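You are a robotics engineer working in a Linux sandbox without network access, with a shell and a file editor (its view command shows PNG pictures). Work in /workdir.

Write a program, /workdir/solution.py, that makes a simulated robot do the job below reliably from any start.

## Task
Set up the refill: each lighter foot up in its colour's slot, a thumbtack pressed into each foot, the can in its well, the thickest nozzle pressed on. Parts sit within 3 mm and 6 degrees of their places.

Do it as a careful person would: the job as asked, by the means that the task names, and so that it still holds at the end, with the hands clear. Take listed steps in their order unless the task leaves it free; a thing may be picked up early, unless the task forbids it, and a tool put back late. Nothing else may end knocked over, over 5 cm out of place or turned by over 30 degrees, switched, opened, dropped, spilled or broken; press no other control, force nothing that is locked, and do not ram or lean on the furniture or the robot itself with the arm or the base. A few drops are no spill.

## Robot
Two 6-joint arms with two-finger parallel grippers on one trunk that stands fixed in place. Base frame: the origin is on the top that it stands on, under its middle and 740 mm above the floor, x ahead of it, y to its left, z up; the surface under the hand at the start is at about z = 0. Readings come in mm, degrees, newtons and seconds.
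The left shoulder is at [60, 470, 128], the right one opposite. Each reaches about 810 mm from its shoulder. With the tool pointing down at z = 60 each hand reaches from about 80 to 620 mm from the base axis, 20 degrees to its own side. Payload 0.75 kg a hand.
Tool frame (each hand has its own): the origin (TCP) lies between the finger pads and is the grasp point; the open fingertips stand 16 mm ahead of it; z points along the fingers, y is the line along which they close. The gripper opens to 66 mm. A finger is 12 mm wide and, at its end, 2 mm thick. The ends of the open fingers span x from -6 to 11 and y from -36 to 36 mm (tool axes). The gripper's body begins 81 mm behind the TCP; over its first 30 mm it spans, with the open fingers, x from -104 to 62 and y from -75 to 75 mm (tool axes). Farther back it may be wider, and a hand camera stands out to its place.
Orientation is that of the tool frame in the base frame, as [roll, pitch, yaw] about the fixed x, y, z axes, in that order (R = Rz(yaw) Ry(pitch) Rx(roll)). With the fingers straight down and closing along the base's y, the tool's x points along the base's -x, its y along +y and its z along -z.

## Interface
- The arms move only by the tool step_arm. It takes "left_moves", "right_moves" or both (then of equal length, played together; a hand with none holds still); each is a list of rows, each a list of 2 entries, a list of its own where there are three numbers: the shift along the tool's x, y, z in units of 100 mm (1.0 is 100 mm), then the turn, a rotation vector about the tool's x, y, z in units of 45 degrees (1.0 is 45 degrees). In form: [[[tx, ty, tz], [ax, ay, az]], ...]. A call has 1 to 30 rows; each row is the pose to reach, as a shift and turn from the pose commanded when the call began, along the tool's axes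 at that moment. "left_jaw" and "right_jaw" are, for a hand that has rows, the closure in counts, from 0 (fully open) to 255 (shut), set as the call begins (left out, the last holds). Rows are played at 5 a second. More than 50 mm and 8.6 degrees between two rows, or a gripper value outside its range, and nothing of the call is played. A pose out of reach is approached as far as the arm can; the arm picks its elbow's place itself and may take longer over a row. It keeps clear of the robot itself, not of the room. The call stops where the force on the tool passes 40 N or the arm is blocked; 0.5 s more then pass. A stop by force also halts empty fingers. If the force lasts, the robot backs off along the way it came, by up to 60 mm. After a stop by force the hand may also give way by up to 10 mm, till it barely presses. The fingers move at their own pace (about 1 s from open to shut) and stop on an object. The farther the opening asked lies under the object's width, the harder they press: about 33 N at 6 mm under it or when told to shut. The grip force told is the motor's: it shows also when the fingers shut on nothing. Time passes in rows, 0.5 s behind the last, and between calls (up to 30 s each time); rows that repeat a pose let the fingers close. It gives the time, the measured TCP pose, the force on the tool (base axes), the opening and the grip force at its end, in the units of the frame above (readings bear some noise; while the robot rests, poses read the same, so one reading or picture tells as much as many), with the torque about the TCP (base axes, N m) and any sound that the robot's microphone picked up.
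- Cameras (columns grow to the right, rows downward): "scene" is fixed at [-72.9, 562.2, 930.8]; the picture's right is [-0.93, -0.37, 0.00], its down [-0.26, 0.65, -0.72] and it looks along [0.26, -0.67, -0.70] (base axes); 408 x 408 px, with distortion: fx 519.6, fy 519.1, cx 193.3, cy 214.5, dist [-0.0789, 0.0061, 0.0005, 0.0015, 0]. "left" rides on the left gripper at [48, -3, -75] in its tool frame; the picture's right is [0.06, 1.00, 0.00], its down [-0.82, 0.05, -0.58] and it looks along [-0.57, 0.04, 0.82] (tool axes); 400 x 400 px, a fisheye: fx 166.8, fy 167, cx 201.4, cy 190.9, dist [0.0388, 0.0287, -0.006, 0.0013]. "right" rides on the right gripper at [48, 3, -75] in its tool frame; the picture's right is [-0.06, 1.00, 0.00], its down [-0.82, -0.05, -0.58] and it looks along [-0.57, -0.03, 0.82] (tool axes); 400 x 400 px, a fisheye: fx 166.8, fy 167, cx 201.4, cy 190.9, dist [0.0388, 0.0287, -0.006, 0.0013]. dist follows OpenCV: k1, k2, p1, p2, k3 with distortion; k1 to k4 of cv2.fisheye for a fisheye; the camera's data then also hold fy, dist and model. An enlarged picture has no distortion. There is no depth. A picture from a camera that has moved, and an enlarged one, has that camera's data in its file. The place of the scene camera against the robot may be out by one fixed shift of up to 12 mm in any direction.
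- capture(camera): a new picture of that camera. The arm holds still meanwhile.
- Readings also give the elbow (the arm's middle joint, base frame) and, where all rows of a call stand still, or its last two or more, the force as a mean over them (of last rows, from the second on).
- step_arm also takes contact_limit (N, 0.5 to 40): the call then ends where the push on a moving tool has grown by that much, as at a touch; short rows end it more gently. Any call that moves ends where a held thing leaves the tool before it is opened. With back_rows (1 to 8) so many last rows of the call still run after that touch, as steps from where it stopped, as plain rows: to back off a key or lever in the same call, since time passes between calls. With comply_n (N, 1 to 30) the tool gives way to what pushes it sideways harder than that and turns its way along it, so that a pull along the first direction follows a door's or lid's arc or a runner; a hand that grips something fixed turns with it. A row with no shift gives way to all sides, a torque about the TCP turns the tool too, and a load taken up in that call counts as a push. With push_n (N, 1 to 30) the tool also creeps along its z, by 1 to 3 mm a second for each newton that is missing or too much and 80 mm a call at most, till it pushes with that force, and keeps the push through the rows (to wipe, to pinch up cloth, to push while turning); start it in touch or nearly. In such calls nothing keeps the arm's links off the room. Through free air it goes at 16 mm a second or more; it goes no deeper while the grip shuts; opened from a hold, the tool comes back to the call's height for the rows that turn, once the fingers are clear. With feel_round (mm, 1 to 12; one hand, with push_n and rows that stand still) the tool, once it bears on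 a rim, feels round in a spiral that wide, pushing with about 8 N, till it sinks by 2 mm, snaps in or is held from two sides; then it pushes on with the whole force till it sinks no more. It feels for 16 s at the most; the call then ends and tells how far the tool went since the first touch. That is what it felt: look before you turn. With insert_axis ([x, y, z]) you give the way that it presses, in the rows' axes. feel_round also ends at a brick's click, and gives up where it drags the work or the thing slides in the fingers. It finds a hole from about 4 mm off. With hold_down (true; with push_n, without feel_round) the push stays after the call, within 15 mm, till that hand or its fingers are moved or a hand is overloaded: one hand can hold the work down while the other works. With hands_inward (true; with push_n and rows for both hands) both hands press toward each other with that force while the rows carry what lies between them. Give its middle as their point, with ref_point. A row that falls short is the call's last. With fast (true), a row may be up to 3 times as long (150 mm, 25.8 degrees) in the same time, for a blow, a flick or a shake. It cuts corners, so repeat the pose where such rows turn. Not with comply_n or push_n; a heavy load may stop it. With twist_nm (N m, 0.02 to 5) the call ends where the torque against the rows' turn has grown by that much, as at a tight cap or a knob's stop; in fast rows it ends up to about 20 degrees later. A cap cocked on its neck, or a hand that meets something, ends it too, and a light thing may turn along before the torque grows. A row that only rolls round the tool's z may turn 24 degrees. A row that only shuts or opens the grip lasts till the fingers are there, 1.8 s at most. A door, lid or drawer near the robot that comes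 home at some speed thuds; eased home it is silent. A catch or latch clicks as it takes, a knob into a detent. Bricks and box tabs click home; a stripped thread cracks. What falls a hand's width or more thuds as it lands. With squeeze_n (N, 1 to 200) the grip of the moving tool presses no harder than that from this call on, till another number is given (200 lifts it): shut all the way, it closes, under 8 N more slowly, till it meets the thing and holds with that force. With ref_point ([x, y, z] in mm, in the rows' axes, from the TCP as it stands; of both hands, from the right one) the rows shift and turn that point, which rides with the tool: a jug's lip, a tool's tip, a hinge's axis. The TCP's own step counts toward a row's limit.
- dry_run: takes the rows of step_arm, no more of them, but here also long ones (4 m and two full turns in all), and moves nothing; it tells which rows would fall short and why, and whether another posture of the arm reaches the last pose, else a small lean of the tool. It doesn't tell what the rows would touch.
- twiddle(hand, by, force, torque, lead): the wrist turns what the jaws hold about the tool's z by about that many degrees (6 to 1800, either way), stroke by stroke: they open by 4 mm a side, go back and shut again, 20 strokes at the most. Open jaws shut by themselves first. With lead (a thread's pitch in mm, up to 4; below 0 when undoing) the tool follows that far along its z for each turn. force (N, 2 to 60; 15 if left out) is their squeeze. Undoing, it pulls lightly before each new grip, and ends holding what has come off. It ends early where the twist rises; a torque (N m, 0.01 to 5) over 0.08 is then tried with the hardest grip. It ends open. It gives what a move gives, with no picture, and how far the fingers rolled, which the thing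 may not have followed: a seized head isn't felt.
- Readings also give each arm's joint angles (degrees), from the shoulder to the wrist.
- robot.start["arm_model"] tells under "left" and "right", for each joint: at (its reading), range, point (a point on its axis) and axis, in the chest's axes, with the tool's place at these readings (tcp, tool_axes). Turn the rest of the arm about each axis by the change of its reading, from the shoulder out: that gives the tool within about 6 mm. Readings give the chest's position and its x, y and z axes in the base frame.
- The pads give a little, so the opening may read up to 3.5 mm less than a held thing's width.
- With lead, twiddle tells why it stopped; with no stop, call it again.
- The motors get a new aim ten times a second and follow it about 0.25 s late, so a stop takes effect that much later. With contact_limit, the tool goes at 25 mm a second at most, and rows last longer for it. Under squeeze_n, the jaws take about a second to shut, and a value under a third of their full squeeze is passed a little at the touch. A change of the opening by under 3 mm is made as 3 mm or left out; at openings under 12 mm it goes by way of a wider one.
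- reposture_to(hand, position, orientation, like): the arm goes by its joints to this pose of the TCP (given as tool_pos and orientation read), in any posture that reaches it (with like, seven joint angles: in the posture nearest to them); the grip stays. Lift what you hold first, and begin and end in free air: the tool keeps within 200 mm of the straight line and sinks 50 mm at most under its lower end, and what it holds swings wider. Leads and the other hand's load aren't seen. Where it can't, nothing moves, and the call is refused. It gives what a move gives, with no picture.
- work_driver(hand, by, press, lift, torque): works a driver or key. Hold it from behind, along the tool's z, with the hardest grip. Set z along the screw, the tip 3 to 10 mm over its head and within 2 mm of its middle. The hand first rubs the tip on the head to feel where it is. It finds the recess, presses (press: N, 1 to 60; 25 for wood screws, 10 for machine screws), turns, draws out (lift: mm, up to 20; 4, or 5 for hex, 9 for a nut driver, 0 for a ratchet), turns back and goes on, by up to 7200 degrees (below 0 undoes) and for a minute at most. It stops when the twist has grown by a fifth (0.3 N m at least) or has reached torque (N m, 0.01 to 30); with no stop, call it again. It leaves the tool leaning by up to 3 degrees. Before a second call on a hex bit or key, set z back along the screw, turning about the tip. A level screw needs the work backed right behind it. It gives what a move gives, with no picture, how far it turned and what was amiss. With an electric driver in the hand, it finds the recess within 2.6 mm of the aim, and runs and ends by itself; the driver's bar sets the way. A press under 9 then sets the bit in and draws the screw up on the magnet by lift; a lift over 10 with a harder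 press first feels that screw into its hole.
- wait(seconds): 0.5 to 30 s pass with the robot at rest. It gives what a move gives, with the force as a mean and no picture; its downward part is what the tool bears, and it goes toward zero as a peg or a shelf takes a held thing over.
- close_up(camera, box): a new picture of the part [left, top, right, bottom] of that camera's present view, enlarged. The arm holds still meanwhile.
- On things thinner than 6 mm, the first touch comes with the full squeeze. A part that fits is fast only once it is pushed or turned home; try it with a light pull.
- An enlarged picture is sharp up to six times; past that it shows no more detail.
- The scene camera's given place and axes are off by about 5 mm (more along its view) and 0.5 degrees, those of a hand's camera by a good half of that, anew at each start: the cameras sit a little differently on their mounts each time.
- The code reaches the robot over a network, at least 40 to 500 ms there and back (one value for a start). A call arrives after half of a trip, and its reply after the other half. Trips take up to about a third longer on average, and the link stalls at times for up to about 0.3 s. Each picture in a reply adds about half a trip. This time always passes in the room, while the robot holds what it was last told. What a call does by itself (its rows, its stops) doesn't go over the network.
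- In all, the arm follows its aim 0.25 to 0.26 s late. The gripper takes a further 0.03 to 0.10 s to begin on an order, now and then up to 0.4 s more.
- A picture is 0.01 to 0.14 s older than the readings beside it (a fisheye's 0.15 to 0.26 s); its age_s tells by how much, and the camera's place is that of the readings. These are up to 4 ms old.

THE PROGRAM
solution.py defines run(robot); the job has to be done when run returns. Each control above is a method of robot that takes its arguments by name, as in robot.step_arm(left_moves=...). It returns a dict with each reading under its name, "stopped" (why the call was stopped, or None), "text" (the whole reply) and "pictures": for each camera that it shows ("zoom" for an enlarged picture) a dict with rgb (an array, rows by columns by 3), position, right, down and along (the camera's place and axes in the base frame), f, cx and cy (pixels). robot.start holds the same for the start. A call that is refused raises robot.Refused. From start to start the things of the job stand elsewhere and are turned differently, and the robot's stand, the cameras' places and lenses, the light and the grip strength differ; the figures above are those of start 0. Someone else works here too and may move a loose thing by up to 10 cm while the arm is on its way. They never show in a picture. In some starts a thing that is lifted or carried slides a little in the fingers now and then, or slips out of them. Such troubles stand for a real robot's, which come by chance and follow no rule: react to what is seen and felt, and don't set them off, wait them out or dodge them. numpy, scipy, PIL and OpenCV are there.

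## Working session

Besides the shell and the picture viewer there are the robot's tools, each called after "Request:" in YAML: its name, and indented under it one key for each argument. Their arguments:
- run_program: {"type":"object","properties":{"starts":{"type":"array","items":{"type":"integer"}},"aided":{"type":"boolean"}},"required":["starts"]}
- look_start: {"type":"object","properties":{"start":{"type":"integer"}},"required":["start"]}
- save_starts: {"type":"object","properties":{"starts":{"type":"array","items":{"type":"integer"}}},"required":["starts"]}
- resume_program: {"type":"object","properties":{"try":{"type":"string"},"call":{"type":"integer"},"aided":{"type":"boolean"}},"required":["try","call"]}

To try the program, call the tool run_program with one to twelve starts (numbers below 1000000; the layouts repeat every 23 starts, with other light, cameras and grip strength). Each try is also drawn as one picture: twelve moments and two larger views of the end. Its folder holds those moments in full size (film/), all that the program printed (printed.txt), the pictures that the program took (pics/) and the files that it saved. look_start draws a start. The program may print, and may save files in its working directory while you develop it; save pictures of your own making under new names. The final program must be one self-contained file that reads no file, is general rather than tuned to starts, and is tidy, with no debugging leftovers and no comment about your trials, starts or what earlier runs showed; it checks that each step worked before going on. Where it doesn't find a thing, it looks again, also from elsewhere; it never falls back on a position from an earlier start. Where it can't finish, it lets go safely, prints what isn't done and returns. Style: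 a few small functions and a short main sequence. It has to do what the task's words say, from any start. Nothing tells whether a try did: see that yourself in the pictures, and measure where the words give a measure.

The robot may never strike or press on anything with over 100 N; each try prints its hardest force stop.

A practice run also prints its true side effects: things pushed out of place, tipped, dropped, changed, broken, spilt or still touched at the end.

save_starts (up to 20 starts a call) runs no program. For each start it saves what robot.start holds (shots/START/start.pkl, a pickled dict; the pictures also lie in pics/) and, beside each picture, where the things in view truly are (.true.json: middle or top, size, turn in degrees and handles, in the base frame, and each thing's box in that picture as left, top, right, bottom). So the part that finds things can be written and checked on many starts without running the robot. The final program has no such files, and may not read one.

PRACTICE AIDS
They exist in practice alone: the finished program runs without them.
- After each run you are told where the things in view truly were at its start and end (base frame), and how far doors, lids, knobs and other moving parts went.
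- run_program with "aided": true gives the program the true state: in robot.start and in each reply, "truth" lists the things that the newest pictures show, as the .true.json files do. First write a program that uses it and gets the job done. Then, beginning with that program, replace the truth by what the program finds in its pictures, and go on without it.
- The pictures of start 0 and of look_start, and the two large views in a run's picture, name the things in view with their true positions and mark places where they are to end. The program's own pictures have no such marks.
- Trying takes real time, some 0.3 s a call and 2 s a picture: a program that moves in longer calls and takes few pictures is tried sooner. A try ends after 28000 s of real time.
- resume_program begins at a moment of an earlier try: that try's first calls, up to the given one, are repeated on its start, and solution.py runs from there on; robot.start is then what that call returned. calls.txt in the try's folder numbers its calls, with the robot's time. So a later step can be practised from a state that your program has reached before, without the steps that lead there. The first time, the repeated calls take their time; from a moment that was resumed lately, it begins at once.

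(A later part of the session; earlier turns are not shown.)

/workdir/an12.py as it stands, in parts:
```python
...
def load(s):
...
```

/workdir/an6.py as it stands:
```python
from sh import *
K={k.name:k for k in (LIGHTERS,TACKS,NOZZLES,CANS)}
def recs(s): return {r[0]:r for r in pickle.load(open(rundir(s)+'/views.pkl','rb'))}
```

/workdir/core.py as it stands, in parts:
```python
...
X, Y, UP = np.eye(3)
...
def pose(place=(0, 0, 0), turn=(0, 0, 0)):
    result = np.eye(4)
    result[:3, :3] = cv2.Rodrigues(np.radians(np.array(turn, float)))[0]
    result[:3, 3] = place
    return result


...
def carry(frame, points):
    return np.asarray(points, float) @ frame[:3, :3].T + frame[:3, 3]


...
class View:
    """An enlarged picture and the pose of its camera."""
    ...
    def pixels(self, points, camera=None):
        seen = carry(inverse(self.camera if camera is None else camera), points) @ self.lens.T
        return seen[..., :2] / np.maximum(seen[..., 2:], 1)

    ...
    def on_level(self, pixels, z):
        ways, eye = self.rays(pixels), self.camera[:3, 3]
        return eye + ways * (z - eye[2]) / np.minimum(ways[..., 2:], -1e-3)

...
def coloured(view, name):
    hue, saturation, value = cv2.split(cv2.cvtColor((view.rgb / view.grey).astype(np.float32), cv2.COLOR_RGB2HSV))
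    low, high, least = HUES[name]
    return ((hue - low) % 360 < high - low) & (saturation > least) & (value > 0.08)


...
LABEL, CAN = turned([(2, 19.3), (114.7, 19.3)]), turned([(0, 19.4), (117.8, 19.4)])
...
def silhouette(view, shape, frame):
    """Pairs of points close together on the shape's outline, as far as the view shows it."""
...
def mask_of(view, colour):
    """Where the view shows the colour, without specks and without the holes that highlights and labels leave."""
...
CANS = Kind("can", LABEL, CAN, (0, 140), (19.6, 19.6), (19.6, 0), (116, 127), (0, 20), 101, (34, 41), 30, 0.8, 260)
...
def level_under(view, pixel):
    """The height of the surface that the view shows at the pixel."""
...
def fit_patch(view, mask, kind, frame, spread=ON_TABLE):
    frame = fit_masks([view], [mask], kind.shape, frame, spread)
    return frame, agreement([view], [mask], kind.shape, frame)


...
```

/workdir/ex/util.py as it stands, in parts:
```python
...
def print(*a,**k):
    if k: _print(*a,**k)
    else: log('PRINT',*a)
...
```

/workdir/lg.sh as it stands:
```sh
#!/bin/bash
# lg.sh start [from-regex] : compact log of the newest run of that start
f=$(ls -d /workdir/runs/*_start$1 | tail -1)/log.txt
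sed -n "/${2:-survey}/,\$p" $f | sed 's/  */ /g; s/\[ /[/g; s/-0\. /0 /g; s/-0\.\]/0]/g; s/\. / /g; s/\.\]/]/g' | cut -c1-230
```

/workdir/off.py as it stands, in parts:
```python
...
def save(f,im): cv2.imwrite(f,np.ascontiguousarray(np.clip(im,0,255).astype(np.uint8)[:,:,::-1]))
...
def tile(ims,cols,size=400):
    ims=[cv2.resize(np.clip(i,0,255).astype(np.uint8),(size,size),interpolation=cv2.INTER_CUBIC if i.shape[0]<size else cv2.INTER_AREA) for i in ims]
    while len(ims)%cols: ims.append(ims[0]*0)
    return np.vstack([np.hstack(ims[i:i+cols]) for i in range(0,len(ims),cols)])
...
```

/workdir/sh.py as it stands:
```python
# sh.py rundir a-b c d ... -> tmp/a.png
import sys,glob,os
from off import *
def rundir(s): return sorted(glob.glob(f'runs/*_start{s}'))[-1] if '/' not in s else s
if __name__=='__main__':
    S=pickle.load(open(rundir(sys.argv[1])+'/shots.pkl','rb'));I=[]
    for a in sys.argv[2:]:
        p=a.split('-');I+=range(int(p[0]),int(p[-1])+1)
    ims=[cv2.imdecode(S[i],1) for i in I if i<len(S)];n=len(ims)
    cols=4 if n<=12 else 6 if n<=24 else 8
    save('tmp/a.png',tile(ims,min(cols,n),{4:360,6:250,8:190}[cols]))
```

View /workdir/start0/pics/000_scene.png

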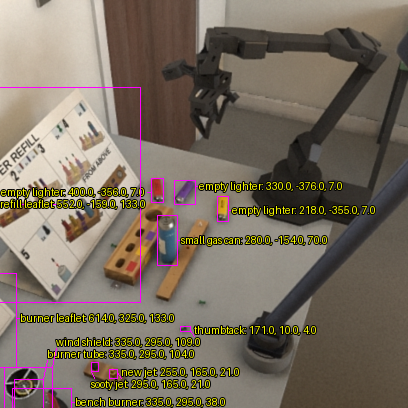

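```bash
cd /workdir && ./lg.sh 0 | head -50; ls runs/035_start0; nproc; free -g
```

```text
 0 #0 survey 0 0 0 0
 98 #57 spot@0 ['[-88.2 13.9 19.6] down174 0.72']
 98 #57 = None 
 purple lighter: [-29.4 -254 6.9] down86 | [-18.7 -67 42.9] down90
 yellow lighter: [-127.9 -228.4 6.9] down106
 red lighter: [65 -228.3 6.9] down120
 green thumbtack on the purple lighter: [-185.2 174.3 4.5] down-136 | [-187.3 103.3 4.5] down14 | [66.4 24 4.5] down1
 green thumbtack on the yellow lighter: [-187.3 103.3 4.5] down14 | [66.4 24 4.5] down1
 green thumbtack on the red lighter: [66.4 24 4.5] down1
 blue can: [-88.2 13.9 19.6] down174
 black nozzle on the blue can: [3.4 -92.4 6 ] tilt[0 0] yaw0 | [0.6 -56.6 9.8] down157 | [-91.1 -11.5 3.8] down-80
 98 #57 install purple lighter
 105 #59 clear_away blue can
 105 #59 survey 0 0 0 0
 204 #116 spot@1 ['[-87.9 13.7 19.6] down177 0.75']
 204 #116 = None 
 purple lighter: [-29.8 -253.8 6.9] down86 | [-19.9 -67 42.9] down89
 yellow lighter: [-127.8 -228.5 6.9] down106
 red lighter: [64.7 -228.4 6.9] down120
 green thumbtack on the purple lighter: [-184.9 173.6 4.5] down-134 | [-188 102.5 4.5] down15 | [65.7 25 4.5] down8
 green thumbtack on the yellow lighter: [-188 102.5 4.5] down15 | [65.7 25 4.5] down8
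 green thumbtack on the red lighter: [65.7 25 4.5] down8
 blue can: [-87.9 13.7 19.6] down177
 black nozzle on the blue can: [-91.3 -10.5 3.8] down-77 | [59.4 -114.3 3.8] down11 | [-1.6 -56.1 9.8] down158
 204 #116 survey -50 60 0 15
 297 #172 spot@2 ['[-87.6 17.9 19.6] down158 0.75']
 297 #172 = None 
 purple lighter: [-28.6 -252.8 6.9] down87
 yellow lighter: [-127.1 -228.7 6.9] down106
 red lighter: [64.6 -229.3 6.9] down120
 green thumbtack on the purple lighter: [-187.8 103.9 4.5] down16 | [-184.4 173.3 4.5] down-133 | [67.7 24.2 4.5] down-1
 green thumbtack on the yellow lighter: [-184.4 173.3 4.5] down-133 | [67.7 24.2 4.5] down-1
 green thumbtack on the red lighter: [67.7 24.2 4.5] down-1
 blue can: [-87.6 17.9 19.6] down158
 black nozzle on the blue can: [56.5 -114.5 0 ] tilt[0 0] yaw0 | [-91.8 -8.3 3.8] down-73 | [-92.8 23.4 0 ] tilt[0 0] yaw0
 297 #172 survey 40 -60 0 30
 394 #229 spot@3 ['[-88.7 11.4 19.6] down180 0.69']
 394 #229 = None 
 purple lighter: [-28.7 -252.2 6.9] down87
 yellow lighter: [-127.7 -228.8 6.9] down106 | [-18.5 9.8 42.9] down120
 red lighter: [61.6 -229 6.9] down119
 green thumbtack on the purple lighter: [-185.4 172.8 4.5] down-135 | [67.7 24.1 4.5] down-0 | [-187.1 102.7 4.5] down14
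 green thumbtack on the yellow lighter: [67.7 24.1 4.5] down-0 | [-187.1 102.7 4.5] down14 | [-174.9 186.6 4.5] down46
 green thumbtack on the red lighter: [-187.1 102.7 4.5] down14 | [-174.9 186.6 4.5] down46
 blue can: [-88.7 11.4 19.6] down180
 black nozzle on the blue can: [2.3 -56.8 9.8] down159 | [60.2 -114.3 3.8] down14 | [-93.9 -6.5 0 ] tilt[0 0] yaw0
 394 #229 !! the blue can is nowhere to be seen
 394 #229 PRINT At the purple lighter: the blue can is nowhere to be seen.
 394 #229 install yellow lighter
 402 #231 clear_away blue can
calls.txt
film
film.png
log.txt
pics
printed.txt
shots.pkl
solution.py
states.pkl
views.pkl
2
               total        used        free      shared  buff/cache   available
Mem:               3           0           3           0           0           3
Swap:              0           0           0
```

```bash
cd /workdir && rm -f tmp/a.png; python sh.py 0 0-3; cat off.py an7.py | head -80; ls shots; cat cache/../shots/0/pics/*scene*.true.json | head -c 1500
```

```text
import pickle,numpy as np,cv2,sys,glob
from core import *
np.set_printoptions(precision=2,suppress=True,linewidth=200)
def mkview(d):
    v=View.__new__(View);v.__dict__.update(d);return v
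def save(f,im): cv2.imwrite(f,np.ascontiguousarray(np.clip(im,0,255).astype(np.uint8)[:,:,::-1]))
def ortho(v,x0,x1,y0,y1,z,s):
    xs=x1-(np.arange(int((x1-x0)*s))+.5)/s;ys=y1-(np.arange(int((y1-y0)*s))+.5)/s
    Xx,Yy=np.meshgrid(xs,ys,indexing='ij');P=np.stack([Xx,Yy,np.full(Xx.shape,z)],-1)
    uv=v.pixels(P).astype(np.float32)
    return cv2.remap(v.rgb,uv[...,0],uv[...,1],cv2.INTER_CUBIC),v.holds(P)
def grid(im,x1,y1,s,step=10):
    im=np.clip(im,0,255).astype(np.uint8).copy();o=im.copy()
    for i in range(0,im.shape[0],int(step*s)): cv2.line(o,(0,i),(im.shape[1],i),(0,255,255),1);cv2.putText(im,str(int(x1-i/s)),(0,i),0,.35,(255,255,255),1)
    for j in range(0,im.shape[1],int(step*s)): cv2.line(o,(j,0),(j,im.shape[0]),(0,255,255),1);cv2.putText(im,str(int(y1-j/s)),(j,10+10*(j//int(step*s)%2)),0,.35,(255,255,255),1)
    return cv2.addWeighted(im,.8,o,.2,0)
def tile(ims,cols,size=400):
    ims=[cv2.resize(np.clip(i,0,255).astype(np.uint8),(size,size),interpolation=cv2.INTER_CUBIC if i.shape[0]<size else cv2.INTER_AREA) for i in ims]
    while len(ims)%cols: ims.append(ims[0]*0)
    return np.vstack([np.hstack(ims[i:i+cols]) for i in range(0,len(ims),cols)])
def drawn(v,shape,frame,covers=(),gain=1.3):
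    im=np.clip(v.rgb*gain,0,255).astype(np.uint8).copy()
    h=painted(v,covers,3)
    cv2.drawContours(im,cv2.findContours(h.astype(np.uint8),0,1)[0],-1,(0,120,255),1)
    for p in v.pixels(carry(frame,rim_points(v,shape,frame,h))): cv2.circle(im,tuple((p*16).astype(int)),12,(255,0,255),-1,16,4)
    return im
from an6 import *
import core,time
def mk(d):
    v=View.__new__(View);v.__dict__.update(d);return v
def refits(run):
    for k,r in recs(run).items():
        if len(r)==8: yield k,[mk(d) for d in r[1]],Part(K[r[2]],r[3],(0,0,0)),r[4],r[5],r[6],r[7]
if __name__=='__main__':
    for k,views,part,frame,spread,F,sc in refits('runs/033_start1'):
        if k!=53: continue
        ls=core.least_squares
        def dbg(f,x0,**kw):
            r=ls(f,x0,**kw);print(r.x,r.nfev,r.status,'%.1f -> %.1f'%((f(x0)**2).sum()/2,r.cost),len(r.fun));return r
        core.least_squares=dbg
        print(refit(views,part,frame,spread)[1])
        ms=[mask_of(v,'green') for v in views];print([m.sum() for m in ms],[v.hidden().sum() for v in views])
        save('tmp/a.png',np.hstack([np.dstack([m*255,v.hidden()*255,v.painted([carry(frame,p) for p in TACK])*255]).astype(np.uint8) for m,v in zip(ms,views)]))
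def show(views,part,F,tag):
    out=[]
    for v in views:
        im=np.clip(v.rgb*(170./np.mean(v.grey)),0,255).astype(np.uint8).copy()
        cv2.drawContours(im,cv2.findContours(v.hidden().astype(np.uint8),0,1)[0],-1,(0,120,255),1)
        cv2.drawContours(im,cv2.findContours(mask_of(v,part.colour).astype(np.uint8),0,1)[0],-1,(0,255,0),1)
        for p in v.pixels(carry(F,silhouette(v,full(part),F)[:,0])): cv2.circle(im,tuple((p*16).astype(int)),14,(255,0,255),-1,16,4)
        if v.camera[2,1]>0: im=im[::-1,::-1].copy()
        cv2.putText(im,tag,(4,22),0,.75,(0,0,0),5);cv2.putText(im,tag,(4,22),0,.75,(255,255,0),2);out.append(im)
    return out
def full(part): return turned([(0,19.4),(117.8,19.4)]) if part.kind is CANS else part.kind.shape+PIN*(part.kind is TACKS)
def refit2(views,part,frame,spread):
    masks=[mask_of(v,part.colour) for v in views]
    if part.kind is CANS: return fit_silhouette(views,full(part),frame,spread,(10,6,4,3,2))
    F=fit_masks(views,masks,part.kind.shape,frame,spread)
    G,sh=fit_silhouette(views,full(part),F,spread,(6,4,3,2))
    return G,agreement(views,masks,part.kind.shape,G)
0
1
10
11
12
13
14
15
16
17
18
19
2
3
4
5
6
7
8
9
{"time_s": 0.0, "things": [{"name": "empty lighter", "centre": [218.0, -355.0, 7.0], "size": [25.0, 14.0, 81.0], "yaw": 16.0, "tilt": 90, "foot_top_z": [-1.0, 15.0], "box": [217, 196, 228, 221]}, {"name": "empty lighter", "centre": [330.0, -376.0, 7.0], "size": [25.0, 14.0, 81.0], "yaw": -4.0, "tilt": 90, "foot_top_z": [-1.0, 15.0], "box": [174, 180, 195, 204]}, {"name": "empty lighter", "centre": [400.0, -356.0, 7.0], "size": [25.0, 14.0, 81.0], "yaw": 30.0, "tilt": 90, "foot_top_z": [-1.0, 15.0], "box": [151, 178, 163, 202]}, {"name": "small gas can", "centre": [280.0, -154.0, 70.0], "size": [39.0, 39.0, 140.0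], "yaw": 87.0, "tilt": 0, "foot_top_z": [0.0, 140.0], "box": [157, 215, 177, 265]}, {"name": "thumbtack", "centre": [166.0, -63.0, 4.0], "size": [9.0, 9.0, 22.0], "yaw": -92.0, "tilt": 94, "foot_top_z": [-2.0, 11.0]}, {"name": "thumbtack", "centre": [171.0, 10.0, 4.0], "size": [9.0, 9.0, 22.0], "yaw": -29.0, "tilt": 94, "foot_top_z": [-2.0, 11.0], "box": [180, 326, 190, 331]}, {"name": "burner tube", "centre": [335.0, 295.0, 104.0], "size": [32.0, 32.0, 80.0], "yaw": -90.0, "tilt": 0, "foot_top_z": [64.0, 144.0], "box": [14, 379, 43, 414]}, {"name": "wind shield", "centre": [335.0, 295.0, 109.0], "size": [55.0, 55.0, 102.0], "yaw": -90.0, "tilt": 0, "foot_top_z": [58.0, 160.0], "box": [4, 367, 52, 425]}, {"name": "scrap tray", "centre": [265.0, 455.0, 9.0], "size": [85.0, 85.0, 18.0], "yaw": -90.0, "tilt": 0, "foot_top_z": [0.0, 18.0]}, {"name": "bench burner", "centr
```

View /workdir/tmp/a.png

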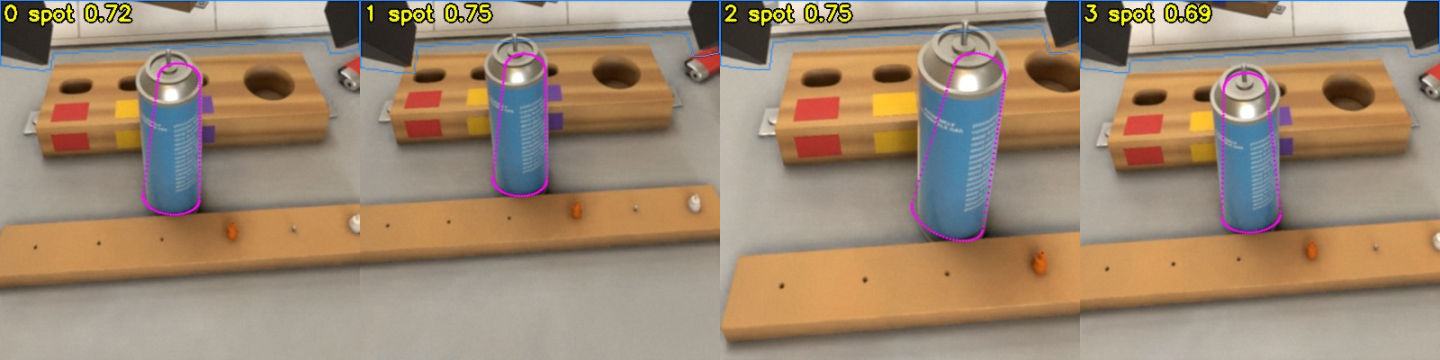

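```bash
cd /workdir && cat an6.py | head -20; cat an12.py; cat > d1.py <<'E'
from off import *
def mk(d):
    v=View.__new__(View);v.__dict__.update(d);return v
R=pickle.load(open('runs/035_start0/views.pkl','rb'))
ims=[]
for r in R:
    if len(r)==4 and r[2]=='can' and len(ims)<8:
        v=mk(r[1][0]);m=mask_of(v,'blue');raw=coloured(v,'blue')
        px=np.argwhere(m)[:,::-1]
        mid=58
        g=pose(v.on_level(px.mean(0),mid)-mid*UP)
        F,s=fit_patch(v,m,CANS,g,(mid,mid,0,0,0,0));print(g[:3,3],F[:3,3],s,level_under(v,px.mean(0)))
        im=v.rgb.copy();cv2.drawContours(im,cv2.findContours(m.astype(np.uint8),0,1)[0],-1,(0,255,0),1)
        for p in v.pixels(carry(F,silhouette(v,LABEL,F)[:,0])): cv2.circle(im,tuple((p*16).astype(int)),14,(255,0,255),-1,16,4)
        ims+=[im,np.dstack([raw*255]*3)]
save('tmp/a.png',tile(ims,4,360))
E
rm -f tmp/a.png; python d1.py
```

```text
from sh import *
K={k.name:k for k in (LIGHTERS,TACKS,NOZZLES,CANS)}
def recs(s): return {r[0]:r for r in pickle.load(open(rundir(s)+'/views.pkl','rb'))}
# offline bench for a start from the stored survey
from off import *
import time,os,core
np.set_printoptions(precision=0)
def load(s):
    L,HH,n=pickle.load(open(sorted(glob.glob(f'runs/02[35]_start{s}/log.pkl'))[-1],'rb'));V=[]
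    for side,p,d,T in L:
        v=mkview(d);v.covers=[carry(T,f) for f in fingers(66)];v.side=side;v.scale=length(p-v.camera[:3,3])/v.lens[0,0]*1.1;V.append(v)
    for side in('left','right'):
        g=np.median([table_grey(v) for v in V if v.side==side],0)
        for v in V:
            if v.side==side: v.grey=g
    return V
def bench(s):
    S=pickle.load(open(f'shots/{s}/start.pkl','rb'))
    class R: start=S
    b=Bench(R);key='_'.join(str(x) for x in S['pictures']['right']['position'])
    for h in (b.right,b.left):
        h.faults,h.base=pickle.load(open(f'cache/{h.side}_{key}.pkl','rb'));h.admits=lambda g:True
    base=b.right.base
    b.furniture += post(base @ pose((60, -470, 0)), 103, 22) + post(base @ pose((60, -470, 0)), 75, 200) + post(base, 58, 900)
    return b
def surveyed(s):
    b=bench(s);V=load(s);it=iter(V);b.look=lambda *a:next(it,None);sc={}
    f=b.sightings
    def sg(p,v): r=f(p,v);sc[p]=r;return r
    b.sightings=sg
    def cf(bb,p): p.frame=p.hints[0] if p.hints else None
    core.confirm=cf;core.STATIONS=[(0,0,0)]*len(V);survey(b,(0,0,0),0);return b,sc
if __name__=='__main__':
  for s in map(int,sys.argv[1:]):
    t=time.time();b,sc=surveyed(s);o=[]
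    for p in b.parts:
        R=sc[p]
        if not R: o.append(p.colour[0]+' none');continue
        same=[(f,x) for f,x in R if length(p.middle(f)-p.middle())<15]
        o.append('%s%s'%(p.colour[0],p.middle()[:2].astype(int))+'/'.join('%d%s'%(x*100,'u' if standing(f) else '' if f[:3,2]@p.frame[:3,2]>0 else 'R') for f,x in same[:3])+(' alt%d'%(100*max([0]+[x for f,x in R if length(p.middle(f)-p.middle())>15])) if p.kind is NOZZLES else ''))
    print(s,'%.0fs'%(time.time()-t),' '.join(o).replace('[ ','[').replace('  ',' '),flush=True)
    pickle.dump(([(p.colour,p.frame) for p in b.parts],b.furniture,b.leaflet),open(f'cache/layout{s}.pkl','wb'))
[-79.    11.48   0.  ] [-68.66  11.48   0.  ] 0.6906989543203081 0
[-78.61  11.89   0.  ] [-68.27  12.19   0.  ] 0.7047778214707039 0
[-77.49  11.23   0.  ] [-69.     9.97   0.  ] 0.6906323940632394 0
[-79.28  11.56   0.  ] [-68.79  11.41   0.  ] 0.669020756179485 0
```

View /workdir/tmp/a.png

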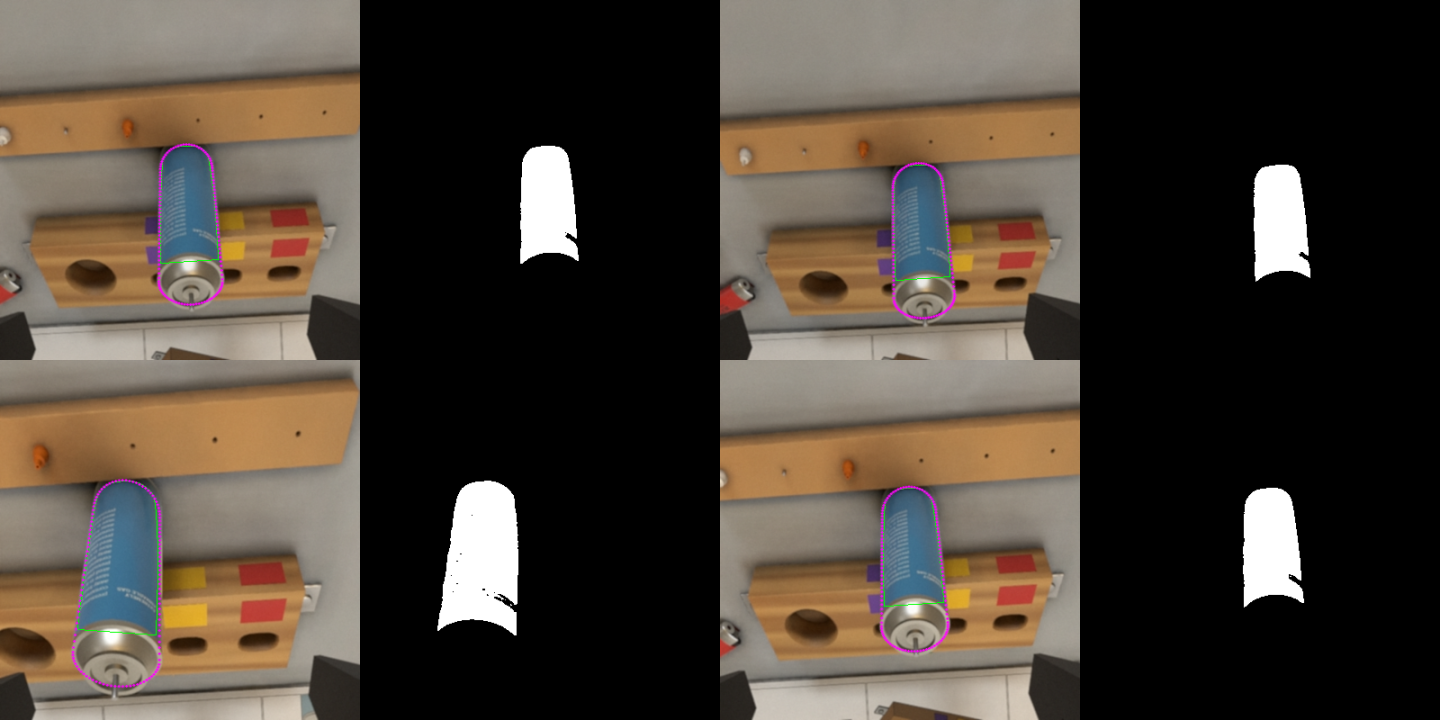

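```bash
cd /workdir && ./lg.sh 2 'install green\|install tack' | cut -c1-170 | head -120
```

```text
 798 #445 install tack purple lighter
 816 #454 spot@41 ['[-183.4 101.1 4.5] down57 0.92']
 816 #455 pick tack purple lighter <right open24>
 850 #465 refit@42 thumbta [-183.7 100.8 4.5] down57 0.92 moved [-0.3 -0.3 0 0 0 -0.3]
 850 #465 spot@43 ['[-183.7 100.8 4.5] down57 0.92']
 879 #474 close_in 6 [-0.2 -0.1 1.4] [0 -0.3 0 ]
 883 #477 = None [-191 90 17] head57 lean10 roll180 w6.8
 883 #477 insert tack purple lighter
 913 #490 refit@44 lighter [6.4 -10 87.3] tilt[0.3 -0.2] yaw4 0.95 moved [0.2 -0.4 -0.2 0.1 0 -2.6]
 913 #492 refit@46 thumbta [7 -10.4 105.4] tilt[1.3 0.9] yaw-15 0.29 moved [0.3 -0.4 -1.2 -0.3 1.4 0 ]
 913 #492 !! the green thumbtack on the purple lighter doesn't sit well in the hand
 913 #492 PRINT At the green thumbtack on the purple lighter: the green thumbtack on the purple lighter doesn't sit well in the hand.
 926 #497 spare_place tack purple lighter <right open24>
 926 #499 = [-118.6 181.4 4.5] down45 
 950 #509 push 7.3:3(-0.5,2.3) 4.3:2(-0.8,1.9) 3.5:4(-0.3,1.3) 2.1:6 lat [-0.3 1.1] F [-0.3 1.3 5.6] w 5.9
 979 #521 spot@48 ['[-118.6 183.4 4.5] down45 0.91']
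 989 #525 pick tack purple lighter <right open24>
1008 #532 refit@49 thumbta [-117 183.5 4.5] down45 0.91 moved [1.6 0.1 0 0 0 0.2]
1008 #532 spot@50 ['[-117 183.6 4.5] down45 0.91']
1024 #538 close_in 3 [-0.1 -0.4 -0.6] [0 0 0.4]
1028 #541 = None [-128 172 14] head45 lean40 roll180 w7.4
1028 #541 insert tack purple lighter
1056 #553 refit@51 lighter [6.3 -10 87.3] tilt[0.3 0 ] yaw8 0.95 moved [0.2 -0.4 -0.2 0 0 1.3]
1056 #555 refit@53 thumbta [6.8 -11 114.2] tilt[0.7 0.6] yaw-0 0.86 moved [-0.5 -0.2 0.3 -0.8 1.2 0 ]
1068 #558 close_in 3 [-0.1 -0.3 0.5] [-0.1 0 0.2]
1068 #560 refit@55 thumbta [6.1 -10 98.9] tilt[0 0.2] yaw-0 0.87 moved [-0.3 -0.3 0 -0.3 0 0 ]
1074 #565 push 9.8:3(-0.4,-0.2) 8.4:4(-0.2,-0.7) 7.0:6(-0.5,-0.2) 6.8:7 5.9:10 lat [0.8 1 ] F [-2 -0.6 10 ] w 7.4
1080 #571 push 5.4:9(0.9,1.1) 5.0:11(1.3,1.3) 4.5:11(1.5,1.4) 4.2:14 4.1:14 3.6:16 lat [0.9 0.5] F [0.7 3 15.5] w 7.4
1084 #573 inspect tack purple lighter
1094 #582 refit@57 thumbta [5.9 -9.8 91.2] tilt[-2.6 -0.9] yaw-0 0.92 moved [-0.3 -0.2 0.1 0.9 -2.6 0 ]
1094 #582 = False 
1094 #582 settle tack purple lighter
1123 #593 close_in 3 [0.5 0.1 -0.8] [0.2 0 0.2]
1135 #604 ** right snap [9.5 -9.3 107.3] [0.8 1.5 17.3]
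1135 #604 push 4.4:6(-0.9,0.4) 4.4:8(-0.5,0.7) 4.4:11(0.3,1.8) 4.3:15 4.3:16 4.2:17 4.0:18 3.9:17 1.5:14 0.2:17 lat [0.2 0.4] F [0.8 1.5 17.3] w 5.9
1138 #606 inspect tack purple lighter
1157 #617 refit@59 thumbta [6.3 -9.6 87.3] tilt[-0.9 0.2] yaw0 0.93 moved [0.5 0.3 -3.9 -1.2 1.6 0 ]
1157 #617 = True 
1157 #617 install tack yellow lighter
1176 #627 spot@61 ['[-200 47 4.5] down83 0.93']
1176 #628 clear_away tack yellow lighter False
1183 #631 pick tack yellow lighter <right open24>
1192 #635 refit@62 thumbta [-199.9 47.1 4.5] down83 0.91 moved [0.1 0.1 0 0 0 -0.2]
1192 #635 spot@63 ['[-199.9 47.1 4.5] down83 0.91']
1216 #643 close_in 5 [0 0 0] [0 0 -0.1]
1221 #646 = None [-201 41 18] head83 lean10 roll0 w7.8
1221 #646 spare_place tack yellow lighter <right open24>
1221 #648 = [-178.6 121.4 4.5] down45 
1233 #657 push 7.1:4(-0.3,0.0) 4.3:4(-0.5,-0.2) 2.6:3(-0.6,-0.5) 0.9:3 -0.8:6 lat [-0.5 -0.4] F [0.3 -0.3 6.4] w 7.8
1244 #665 spot@64 ['[-180.2 119.9 4.5] down44 0.88']
1244 #666 pick tack yellow lighter <right open24>
1265 #673 refit@65 thumbta [-179.1 120.1 4.5] down44 0.94 moved [1.1 0.2 0 0 0 0.3]
1265 #673 spot@66 ['[-179.1 120.1 4.5] down44 0.94']
1290 #681 close_in 5 [0.4 0.4 -0.2] [0 0 0.1]
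1294 #684 = None [-190 109 14] head44 lean40 roll180 w7.8
1294 #684 insert tack yellow lighter
1304 #687 ** right stopped in row 18 (right hand): the held thing left the tool; thud [-92.7 -69.5 206.7] [1.3 -0.5 2 ]
1304 #687 !! the right arm was stopped: stopped in row 18 (right hand): the held thing left the tool; the commanded pose is now the measured one
1304 #687 PRINT At the green thumbtack on the yellow lighter: the right arm was stopped: stopped in row 18 (right hand): the held thing left the tool; the commanded pose 
1316 #694 spot@67 []
1316 #694 survey 0 0 0 0
1428 #755 spot@68 ['[-280.2 -77.7 19.6] down173 0.72']
1428 #755 = None 
 green thumbtack on the yellow lighter: [114 -137 4.5] down-83 | [-48.7 -68 4.5] down6
 green thumbtack on the red lighter: [-48.7 -68 4.5] down6
 blue can: [-280.2 -77.7 19.6] down173
 black nozzle on the blue can: [2.5 -56.2 9.8] down154 | [-151.5 5.9 0 ] tilt[0 0] yaw0
1445 #761 spot@69 ['[111.9 -123.6 4.5] down100 0.91']
1445 #762 pick tack yellow lighter <right open24>
1459 #768 refit@70 thumbta [112.2 -123.7 4.5] down100 0.86 moved [0.3 0 0 0 0 0.4]
1459 #768 spot@71 ['[112.2 -123.7 4.5] down100 0.86']
1479 #775 close_in 4 [0.3 0.3 0.5] [0.1 0 0 ]
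1484 #778 = None [114 -134 17] head-80 leannan roll180 w7.8
1484 #778 insert tack yellow lighter
1507 #789 refit@72 lighter [5.6 40 87.4] tilt[0.2 0 ] yaw4 0.92 moved [0.1 0 0 -0.1 0 -0.6]
1507 #791 refit@74 thumbta [5.9 39.6 108.3] tilt[2.1 1.8] yaw1 0.43 moved [0.7 0 0.6 -1.7 1.6 0 ]
1507 #791 !! the green thumbtack on the yellow lighter doesn't sit well in the hand
1507 #791 PRINT At the green thumbtack on the yellow lighter: the green thumbtack on the yellow lighter doesn't sit well in the hand.
1519 #795 spare_place tack yellow lighter <right open24>
1519 #797 = [61.4 -158.6 4.5] down45 
1540 #808 push 6.8:3(0.5,1.2) 6.1:4(0.8,1.2) 3.1:4(-0.7,0.7) 2.1:2 0.2:3 -0.2:11 lat [-0.9 0 ] F [-3.5 -1.6 11 ] w 7.8
1551 #817 spot@76 ['[59.2 -160.4 4.5] down47 0.89']
1551 #818 pick tack yellow lighter <right open24>
1557 #822 refit@77 thumbta [59.4 -159.6 4.5] down48 0.92 moved [0.3 0.8 0 0 0 0.4]
1557 #822 spot@78 ['[59.4 -159.6 4.5] down48 0.92']
1591 #832 close_in 7 [-0.4 0.2 -0.4] [0 0.2 0 ]
1595 #835 = None [49 -171 14] head48 lean40 roll180 w7.8
1595 #835 insert tack yellow lighter
1620 #846 refit@79 lighter [5.5 39.9 87.2] tilt[0.1 -0.1] yaw5 0.93 moved [0 -0.1 -0.3 0 0 0.3]
1620 #848 refit@81 thumbta [6.2 44.1 111.7] tilt[-0.1 2.1] yaw0 0.82 moved [-0.1 -0.3 0.3 -2.5 -0.1 -0.1]
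1641 #853 close_in 5 [-0.4 -0.2 0.7] [-0.2 0 0 ]
1641 #855 refit@83 thumbta [6.4 40.2 98.9] tilt[1 -0.2] yaw-0 0.87 moved [0.5 0.1 0.2 0 1 0 ]
1650 #863 push 10.0:3(1.2,-0.5) 8.5:4(1.1,-0.2) 7.5:5(1.5,-0.1) 6.8:7 6.3:7 5.9:9 5.3:9 4.6:11 lat [0.7 -0.3] F [0.5 2.1 11 ] w 7.8
1656 #868 push 4.5:12(0.7,-0.2) 4.4:11(0.6,0.0) 4.2:13(0.6,0.5) 4.2:14 3.8:16 lat [0.4 1.3] F [-0.4 1.6 15.9] w 7.8
1659 #870 inspect tack yellow lighter
1670 #880 refit@85 thumbta [6.1 40.6 91.6] tilt[-0.9 1.1] yaw0 0.88 moved [0.6 0.6 0.4 -1.1 -0.9 0 ]
1670 #880 = False 
1670 #880 settle tack yellow lighter
1716 #894 close_in 7 [0.2 -0.3 0.5] [-0.1 -0.1 0 ]
1728 #905 ** right snap [8.9 40.6 106.6] [-0.7 -1.4 15 ]
1728 #905 push 3.7:9(-0.5,0.9) 3.8:9(-0.3,1.3) 3.7:12(0.2,1.7) 3.7:13 3.6:14 3.7:14 3.5:16 3.0:17 0.8:14 -0.6:15 lat [-0.2 0.2] F [-0.7 -1.4 15 ] w 5.9
1731 #907 inspect tack yellow lighter
1751 #918 refit@87 thumbta [6.5 40.2 87.2] tilt[-0.4 0.2] yaw-0 0.89 moved [0.4 -0.3 -4.4 1 0.5 0 ]
1751 #918 = True 
1751 #918 install tack red lighter
1770 #927 spot@89 ['[-62.6 -67.4 4.5] down174 0.90']
1770 #928 clear_away tack red lighter False
1776 #931 pick tack red lighter <right open24>
1789 #936 refit@90 thumbta [-62.3 -68.1 4.5] down174 0.92 moved [0.4 -0.7 0 0 0 0.1]
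1789 #936 spot@91 ['[-62.3 -68.1 4.5] down174 0.92']
1800 #941 close_in 2 [0.2 0.2 -1 ] [0.2 0.1 -0.3]
1804 #944 = None [-60 -68 17] head-6 lean10 roll180 w7.8
1804 #944 spare_place tack red lighter <right open24>
1804 #946 = [-60 -158 4.5] down90 
1819 #956 push 7.0:3(0.5,0.7) 4.5:3(0.3,0.9) 2.9:3(0.1,1.4) 0.7:3 0.1:2 -0.5:8 lat [-0.2 0.1] F [-1.8 0.6 8 ] w 7.8
1829 #964 spot@92 ['[-58.8 -159.2 4.5] down87 0.88']
1829 #965 pick tack red lighter <right open24>
1842 #970 refit@93 thumbta [-58.6 -157.8 4.5] down87 0.92 moved [0.2 1.4 0 0 0 0 ]
1842 #970 spot@94 ['[-58.6 -157.8 4.5] down87 0.92']
1858 #976 close_in 3 [0.7 0.3 -0.1] [0.2 -0.2 0.2]
```

```bash
cd /workdir && rm -f tmp/a.png; python sh.py 2 46 47 53 54 74 75 81 82; ./lg.sh 2 'install tack red' | cut -c1-170 | sed -n '19,200p'
```

```text
1865 #980 ** right stopped in row 6 (right hand): the held thing left the tool; thud [-61.9 -178.8 157.5] [-1.1 0.6 -1.8]
1865 #980 !! the right arm was stopped: stopped in row 6 (right hand): the held thing left the tool; the commanded pose is now the measured one
1865 #980 PRINT At the green thumbtack on the red lighter: the right arm was stopped: stopped in row 6 (right hand): the held thing left the tool; the commanded pose is n
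1874 #987 spot@95 []
1874 #987 survey 0 0 0 0
1968 #1045 spot@96 ['[-280.4 -81.3 19.6] down-180 0.72']
1968 #1045 = None 
 green thumbtack on the red lighter: [11.1 -279.7 4.5] down-67
 blue can: [-280.4 -81.3 19.6] down-180
 black nozzle on the blue can: [2.1 -57.1 9.8] down159 | [-152.7 4.4 0 ] tilt[0 0] yaw0
1978 #1049 spot@97 ['[6 -267.8 4.5] down118 0.92']
1978 #1050 pick tack red lighter <right open24>
1985 #1054 refit@98 thumbta [6.1 -268 4.5] down118 0.92 moved [0.1 -0.2 0 0 0 0.3]
1985 #1054 spot@99 ['[6.1 -268 4.5] down118 0.92']
2014 #1063 close_in 6 [-0.2 -0.2 0.5] [0.2 0 -0.2]
2019 #1066 = None [13 -282 14] head118 lean40 roll180 w5.9
2019 #1066 insert tack red lighter
2042 #1077 refit@100 lighter [6.2 90.5 86.8] tilt[0.2 -0.1] yaw4 0.90 moved [0.1 0 -0.2 0 0 -0.6]
2042 #1079 refit@102 thumbta [7.3 91.6 101.4] tilt[4.3 -0.8] yaw0 0.71 moved [2.5 0.2 -4.7 0.8 4.1 0 ]
2059 #1083 close_in 4 [0.5 0.3 0.1] [-0.1 -0.2 -0.1]
2059 #1085 refit@104 thumbta [5.5 89.9 97.9] tilt[-1 -0.8] yaw0 0.74 moved [-0.2 -0.2 -1 0.7 -1.2 0 ]
2069 #1094 push 8.3:3(0.6,-1.0) 5.8:1(0.5,-1.2) 5.3:4(0.8,-1.0) 5.2:4 4.8:7 4.8:7 4.8:7 4.6:8 3.6:9 lat [0 0.8] F [0.3 2.2 9.4] w 5.9
2076 #1101 push 3.4:10(-0.2,0.8) 2.9:11(-0.7,1.1) 2.8:12(-0.6,1.2) 2.6:13 2.7:13 2.6:15 2.5:16 lat [-0.2 1.6] F [-0.6 1.4 15.9] w 5.9
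2079 #1103 inspect tack red lighter
2091 #1113 refit@106 thumbta [4.4 90.2 91.3] tilt[-7.6 -0.1] yaw-0 0.88 moved [-1.7 -0.2 1.8 0.1 -7.6 0 ]
2091 #1113 = False 
2091 #1113 settle tack red lighter
2123 #1124 close_in 4 [0.2 -0.5 -0.7] [-0.1 0.3 -0.2]
2149 #1148 push 4.7:9(-0.2,1.3) 4.7:13(-0.1,1.4) 4.6:13(-0.3,1.3) 4.6:14 4.6:15 4.6:16 4.7:17 4.7:18 4.7:18 4.6:18 4.6:21 4.6:23 4.5:24 4.2:25 4.1:26 3.8:29 3.7:28 3.1:32
2152 #1150 inspect tack red lighter
2172 #1161 refit@108 thumbta [3.9 90.4 92 ] tilt[-9 -1] yaw-0 0.90 moved [-0.5 0.2 0.7 0.9 -1.4 0 ]
2172 #1161 = False 
2172 #1161 settle tack red lighter
2199 #1171 close_in 3 [-0.2 0.1 1.3] [0 0 -0.1]
2222 #1192 push 3.0:3(-0.1,0.2) 3.0:8(0.0,0.4) 3.0:11(0.0,0.7) 3.0:12 3.0:13 3.0:15 3.0:16 3.0:18 3.0:17 2.9:19 2.9:20 2.9:19 2.8:22 2.8:24 2.8:26 2.8:27 2.8:28 2.8:30 2.
2225 #1194 inspect tack red lighter
2244 #1205 refit@110 thumbta [3.9 90.3 91.9] tilt[-10 -0.7] yaw-0 0.90 moved [0 -0.1 -0.2 -0.4 -1 0 ]
2244 #1205 = False 
2244 #1205 settle tack red lighter
2285 #1218 close_in 6 [-0.2 0.1 -0.3] [-0.1 -0.1 -0.1]
2312 #1242 push 4.5:4(-0.3,0.2) 4.5:7(-0.2,0.4) 4.5:7(-0.1,0.6) 4.5:12 4.8:14 4.8:15 4.9:16 4.7:16 4.8:18 4.7:19 4.4:19 4.3:21 4.3:21 4.2:23 4.1:22 3.9:26 3.7:27 3.7:28 3
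2314 #1244 inspect tack red lighter
2334 #1255 refit@112 thumbta [3.5 90.9 92 ] tilt[-10.7 -0.9] yaw-0 0.91 moved [-0.3 0.6 0.1 0.3 -0.6 0 ]
2334 #1255 = False 
2334 #1255 PRINT At the green thumbtack on the red lighter: the green thumbtack on the red lighter doesn't sit right.
2337 #1257 inspect tack red lighter
2344 #1265 refit@114 thumbta [3.6 90.6 91.9] tilt[-10.7 -0.9] yaw-0 0.90 moved [0.1 -0.2 -0.1 0 0 0 ]
2344 #1265 = False 
2344 #1265 settle tack red lighter
2376 #1276 close_in 4 [0.3 0.2 -0.3] [0 0 0.1]
2403 #1300 push 4.2:10(-0.4,-0.1) 4.2:6(-0.4,0.0) 4.2:9(-0.3,0.1) 4.2:13 4.4:14 4.4:16 4.4:15 4.4:17 4.3:18 4.2:20 4.2:19 4.1:20 4.1:22 4.0:25 3.8:25 3.5:26 3.4:26 3.2:28
2404 #1301 ** right stopped in row 1 (right hand): the force on the tool passed its limit at 40 N (the readings are from after the stop); None [7.1 90.5 103.9] [0 0.2 -2.
2405 #1302 inspect tack red lighter
2423 #1312 refit@116 thumbta [6 90.3 92.3] tilt[-0.3 1.3] yaw0 0.87 moved [2.4 -0.3 0.5 -2.2 10.4 0 ]
2423 #1312 = False 
2423 #1312 settle tack red lighter
2469 #1326 close_in 7 [-0.8 0.5 -2.3] [-0.1 0.2 -0.1]
2483 #1338 ** right snap [9.7 89.7 108.9] [2.7 3.5 14.6]
2483 #1338 push 6.6:6(0.4,0.3) 6.9:12(0.6,2.4) 6.9:12(0.5,2.3) 6.8:13 6.4:14 6.4:14 5.9:16 5.7:17 5.4:18 3.8:14 2.3:15 lat [0.3 -0.7] F [2.7 3.5 14.6] w 5.9
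2486 #1340 inspect tack red lighter
2506 #1351 refit@118 thumbta [6.4 90.2 87.3] tilt[0.3 1.6] yaw0 0.90 moved [0.4 -0.1 -5 -0.3 0.6 0 ]
2506 #1351 = True 
2506 #1351 install blue can
2525 #1360 spot@120 ['[-261 -80.7 0 ] tilt[0 0] yaw0 0.68']
2530 #1364 refit@121 can [-262.1 -80.3 0 ] tilt[0 0] yaw0 0.90 moved [-1.1 0.5 0 0 0 0.4]
2530 #1365 pick blue can <right open54>
2534 #1369 refit@122 can [-261.9 -80.3 0 ] tilt[0 0] yaw1 0.97 moved [0.2 0 0 0 0 0.4]
2550 #1375 close_in 3 [0.3 -0.4 -1.4] [0.1 0.2 -0.1]
2554 #1378 = None [-259 -80 113] head0 lean0 roll180 w37.8
2554 #1378 insert blue can
2574 #1389 refit@123 can [-0.1 -73.1 47.8] tilt[-0.1 0.1] yaw0 0.84 moved [-0.1 -0.3 -4.2 -0.1 0 0 ]
2594 #1393 close_in 4 [-0.2 0.3 0.7] [0.2 0 0.1]
2594 #1395 refit@125 can [0.5 -75.2 34.1] tilt[-0.4 0.1] yaw-0 0.99 moved [0.4 0.1 -4.2 0 -0.4 0 ]
2631 #1403 close_in 8 [0.5 0.2 0 ] [0 -0.1 0 ]
2631 #1405 refit@127 can [0.7 -74.9 35.1] tilt[-0.5 0 ] yaw-0 0.92 moved [1.2 0.3 -3.8 0 -0.6 0 ]
2655 #1410 close_in 5 [-0.3 0.4 -1.2] [0 0.2 0.3]
2655 #1412 refit@129 can [0.1 -75.3 42.8] tilt[-0.3 -0.8] yaw-0 0.85 moved [-0.2 0.1 2.6 0.8 0 0 ]
2674 #1416 close_in 4 [0.1 -0.8 0.4] [-0.1 -0.2 -0.1]
2685 #1426 push 29.4:2(0.1,0.4) 24.7:3(0.9,1.0) 20.1:2(0.2,0.7) 14.6:4 11.2:3 8.3:3 6.1:2 4.1:2 2.2:2 1.9:9 lat [-0.4 0 ] F [3.4 2.1 9.1] w 37.8
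2688 #1428 inspect blue can
2700 #1438 refit@131 can [-1.3 -74.7 7.1] tilt[0.2 -0.2] yaw0 0.72 moved [-1.3 0.3 -0.8 0.2 0.2 0.1]
2700 #1438 = True 
2700 #1438 settle blue can
2733 #1450 close_in 4 [0.2 0.4 -0.9] [0 0.1 0.4]
2736 #1452 push 1.7:10(0.0,-0.1) lat [0 -0.1] F [1.5 0.7 10.1] w 37.8
2739 #1454 inspect blue can
2760 #1466 refit@133 can [-2.2 -74.2 7 ] tilt[0.5 -0.4] yaw1 0.73 moved [-0.9 0.5 -0.2 0.2 0.2 1.2]
2760 #1466 = False 
2760 #1466 settle blue can
2789 #1477 close_in 3 [0.4 -0.1 -0.9] [0 -0.1 0 ]
2792 #1479 push 1.7:10(-0.4,-0.0) lat [-0.4 0 ] F [1.7 0.6 9.5] w 37.8
2795 #1481 inspect blue can
2815 #1493 refit@135 can [-2.6 -74 7.1] tilt[0.7 -0.4] yaw3 0.79 moved [-0.4 0.1 0.1 0.1 0.2 1.9]
2815 #1493 = False 
2815 #1493 settle blue can
2854 #1506 close_in 5 [0.3 -0.3 -0.4] [0 0 -0.1]
2858 #1509 push 1.4:8(-0.6,1.5) 1.3:9(-0.2,1.3) lat [-0.2 1.3] F [-0.7 -1.3 9.4] w 37.8
2861 #1511 inspect blue can
2882 #1523 refit@137 can [-1.9 -74.2 6.8] tilt[0.6 -0.4] yaw5 0.84 moved [0.7 -0.1 -0.3 -0.1 -0.1 2 ]
2882 #1523 = True 
2882 #1523 install black nozzle
2902 #1533 spot@139 ['[-152.5 4.8 0 ] tilt[0 0] yaw0 0.67']
2902 #1533 survey 0 0 0 0
2984 #1584 = None 
 black nozzle on the blue can: [-152.2 4 0 ] tilt[0 0] yaw0
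3001 #1591 spot@140 ['[-152.6 4.8 0 ] tilt[0 0] yaw0 0.69']
3001 #1592 pick black nozzle <right open23>
3006 #1596 refit@141 nozzle [-152.7 5 0 ] tilt[0 0] yaw3 0.84 moved [-0.2 0.2 0 0 0 3.3]
3006 #1596 spot@142 ['[-152.7 5 0 ] tilt[0 0] yaw0 0.84']
3031 #1604 close_in 5 [0.4 0.1 0.3] [0.1 -0.3 0.1]
3035 #1607 = None [-149 5 23] head3 lean0 roll0 w4.0
3035 #1607 insert black nozzle
3055 #1618 refit@143 can [-0.6 -74.6 7.4] tilt[0.2 -0.1] yaw7 0.86 moved [1.3 -0.5 0.6 -0.3 -0.4 2.2]
3055 #1620 refit@145 nozzle [1.2 -75 164.2] tilt[-1.5 1.8] yaw0 0.95 moved [0 -0.5 1.3 -2.2 -1.6 0 ]
3095 #1629 close_in 9 [-0.5 0.9 -0.2] [0.2 0 0.1]
3095 #1631 refit@147 nozzle [0.1 -76 149.6] tilt[1.9 1.5] yaw-0 0.93 moved [-0.2 -0.3 -0.4 -1.3 1.8 0 ]
3114 #1635 close_in 4 [0 -0.2 -0.3] [-0.3 -0.2 0 ]
3114 #1637 refit@149 nozzle [-0.6 -75.2 150.2] tilt[2.1 1.8] yaw-0 0.92 moved [-0.4 -0.5 0.1 -2.1 1.9 0 ]
3152 #1645 close_in 8 [0 0.5 0.2] [0.2 0 0 ]
3152 #1647 refit@151 nozzle [0.2 -74.9 149.8] tilt[-2.9 -0.6] yaw-0 0.94 moved [0.3 0.4 0.2 0.8 -2.8 0 ]
3156 #1650 push 8.3:3(-0.7,0.4) 6.0:7(-0.8,0.4) 6.0:11(-0.4,0.9) lat [-0.4 0.9] F [2.9 1.2 10.9] w 3.7
3166 #1660 refit@153 can [-0.4 -74.9 6.9] tilt[0.2 -0.1] yaw7 0.93 moved [1.5 -0.8 0.1 -0.3 -0.5 1.3]
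3166 #1662 refit@155 nozzle [0 -74 163.9] tilt[-0.7 -2.9] yaw-0 0.95 moved [0.2 0.3 -0.3 2.6 -0.8 0 ]
3191 #1668 close_in 6 [-0.2 -0.1 -0.2] [-0.1 -0.1 -0.2]
3191 #1670 refit@157 nozzle [0.3 -74.7 150.3] tilt[-1 -0.9] yaw0 0.96 moved [0.1 0.3 0.3 0.8 -1.2 0 ]
3229 #1678 close_in 8 [0.2 0 1.3] [0.1 -0.1 0 ]
3229 #1680 refit@159 nozzle [-0.4 -75.3 148.5] tilt[1.2 0.5] yaw-0 0.95 moved [-0.2 -0.2 0 -0.4 1.1 0 ]
3263 #1687 close_in 7 [0.1 0.3 0.1] [0 0 0]
3263 #1689 refit@161 nozzle [0 -75.2 149.8] tilt[-0.8 -0.6] yaw-0 0.96 moved [0 0.2 0.1 0.5 -0.9 0 ]
3271 #1696 push 7.7:3(0.0,0.6) 5.2:3(-0.4,0.1) 4.4:3(-0.4,0.5) 2.4:2 1.4:3 1.2:8 1.1:14 lat [0.7 1.4] F [1.7 1 14.1] w 4.0
3274 #1698 inspect black nozzle
3285 #1707 refit@163 nozzle [0 -74.6 141.2] tilt[0 0] yaw-0 0.86 moved [0.5 0.4 -0.6 0 0 0 ]
3285 #1707 = True 
3285 #1707 settle black nozzle
3309 #1717 close_in 2 [0.2 0 -1.1] [0 0.2 0.4]
3322 #1729 ** right snap [3.7 -74.3 163.1] [3.2 2.2 23.1]
3322 #1729 push 0.8:6(-0.6,0.5) 0.7:10(0.1,0.9) 0.6:13(0.9,1.2) 0.6:14 0.5:17 0.5:17 0.5:18 0.5:20 0.4:22 0.4:23 -0.9:23 lat [0.5 0.5] F [3.2 2.2 23.1] w 4.0
3325 #1731 inspect black nozzle
3345 #1742 refit@165 nozzle [0 -75 140.4] tilt[0.3 0.4] yaw-0 0.84 moved [0 -0.4 -0.8 -0.4 0.2 0 ]
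3345 #1742 = True 
3345 #1742 withdraw
3363 #1750 inspect purple lighter
3382 #1760 refit@167 lighter [6.1 -9.8 87.8] tilt[0.3 -0.1] yaw3 0.84 moved [0 -0.2 0.3 0 0 -3.3]
3382 #1760 = True 
3382 #1760 inspect yellow lighter
3390 #1768 refit@169 lighter [6.4 40.2 87.6] tilt[0.1 -0.1] yaw4 0.84 moved [0.9 0.3 0.1 0 0 -1.1]
3390 #1768 = True 
3390 #1768 inspect red lighter
3399 #1776 refit@171 lighter [6.2 89.8 87.2] tilt[0.3 -0.1] yaw3 0.88 moved [0.2 -0.6 0.3 0 0.1 -1.7]
3399 #1776 = True 
3399 #1776 inspect tack purple lighter
3411 #1785 refit@173 thumbta [6.3 -9.7 87.2] tilt[-2.5 0.3] yaw0 0.93 moved [0 -0.1 -0.1 -0.1 -1.5 0 ]
3411 #1785 = True 
3411 #1785 inspect tack yellow lighter
3420 #1793 refit@175 thumbta [6.7 40.4 87.2] tilt[-0.6 0.2] yaw-0 0.89 moved [0.2 0.2 0 0 -0.2 0 ]
3420 #1793 = True 
3420 #1793 inspect tack red lighter
3428 #1801 refit@177 thumbta [6.4 90.5 87.2] tilt[-0.4 1.4] yaw0 0.90 moved [0 0.3 -0.1 0.2 -0.7 0 ]
3428 #1801 = True 
3428 #1801 inspect blue can
3439 #1809 refit@179 can [-1.6 -74 6.9] tilt[0.6 -0.4] yaw7 0.81 moved [0.3 0.1 0.1 0.1 -0.1 1.5]
3439 #1809 = True 
3439 #1809 inspect black nozzle
3447 #1817 refit@181 nozzle [0 -74.8 140.2] tilt[0.6 0 ] yaw-0 0.86 moved [0 0.2 -0.2 0.4 0.3 0 ]
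3447 #1817 = True 
3447 #1817 withdraw
3465 #1825 PRINT Not done: []
3465 #1825 end real 4037 cpu 128
```

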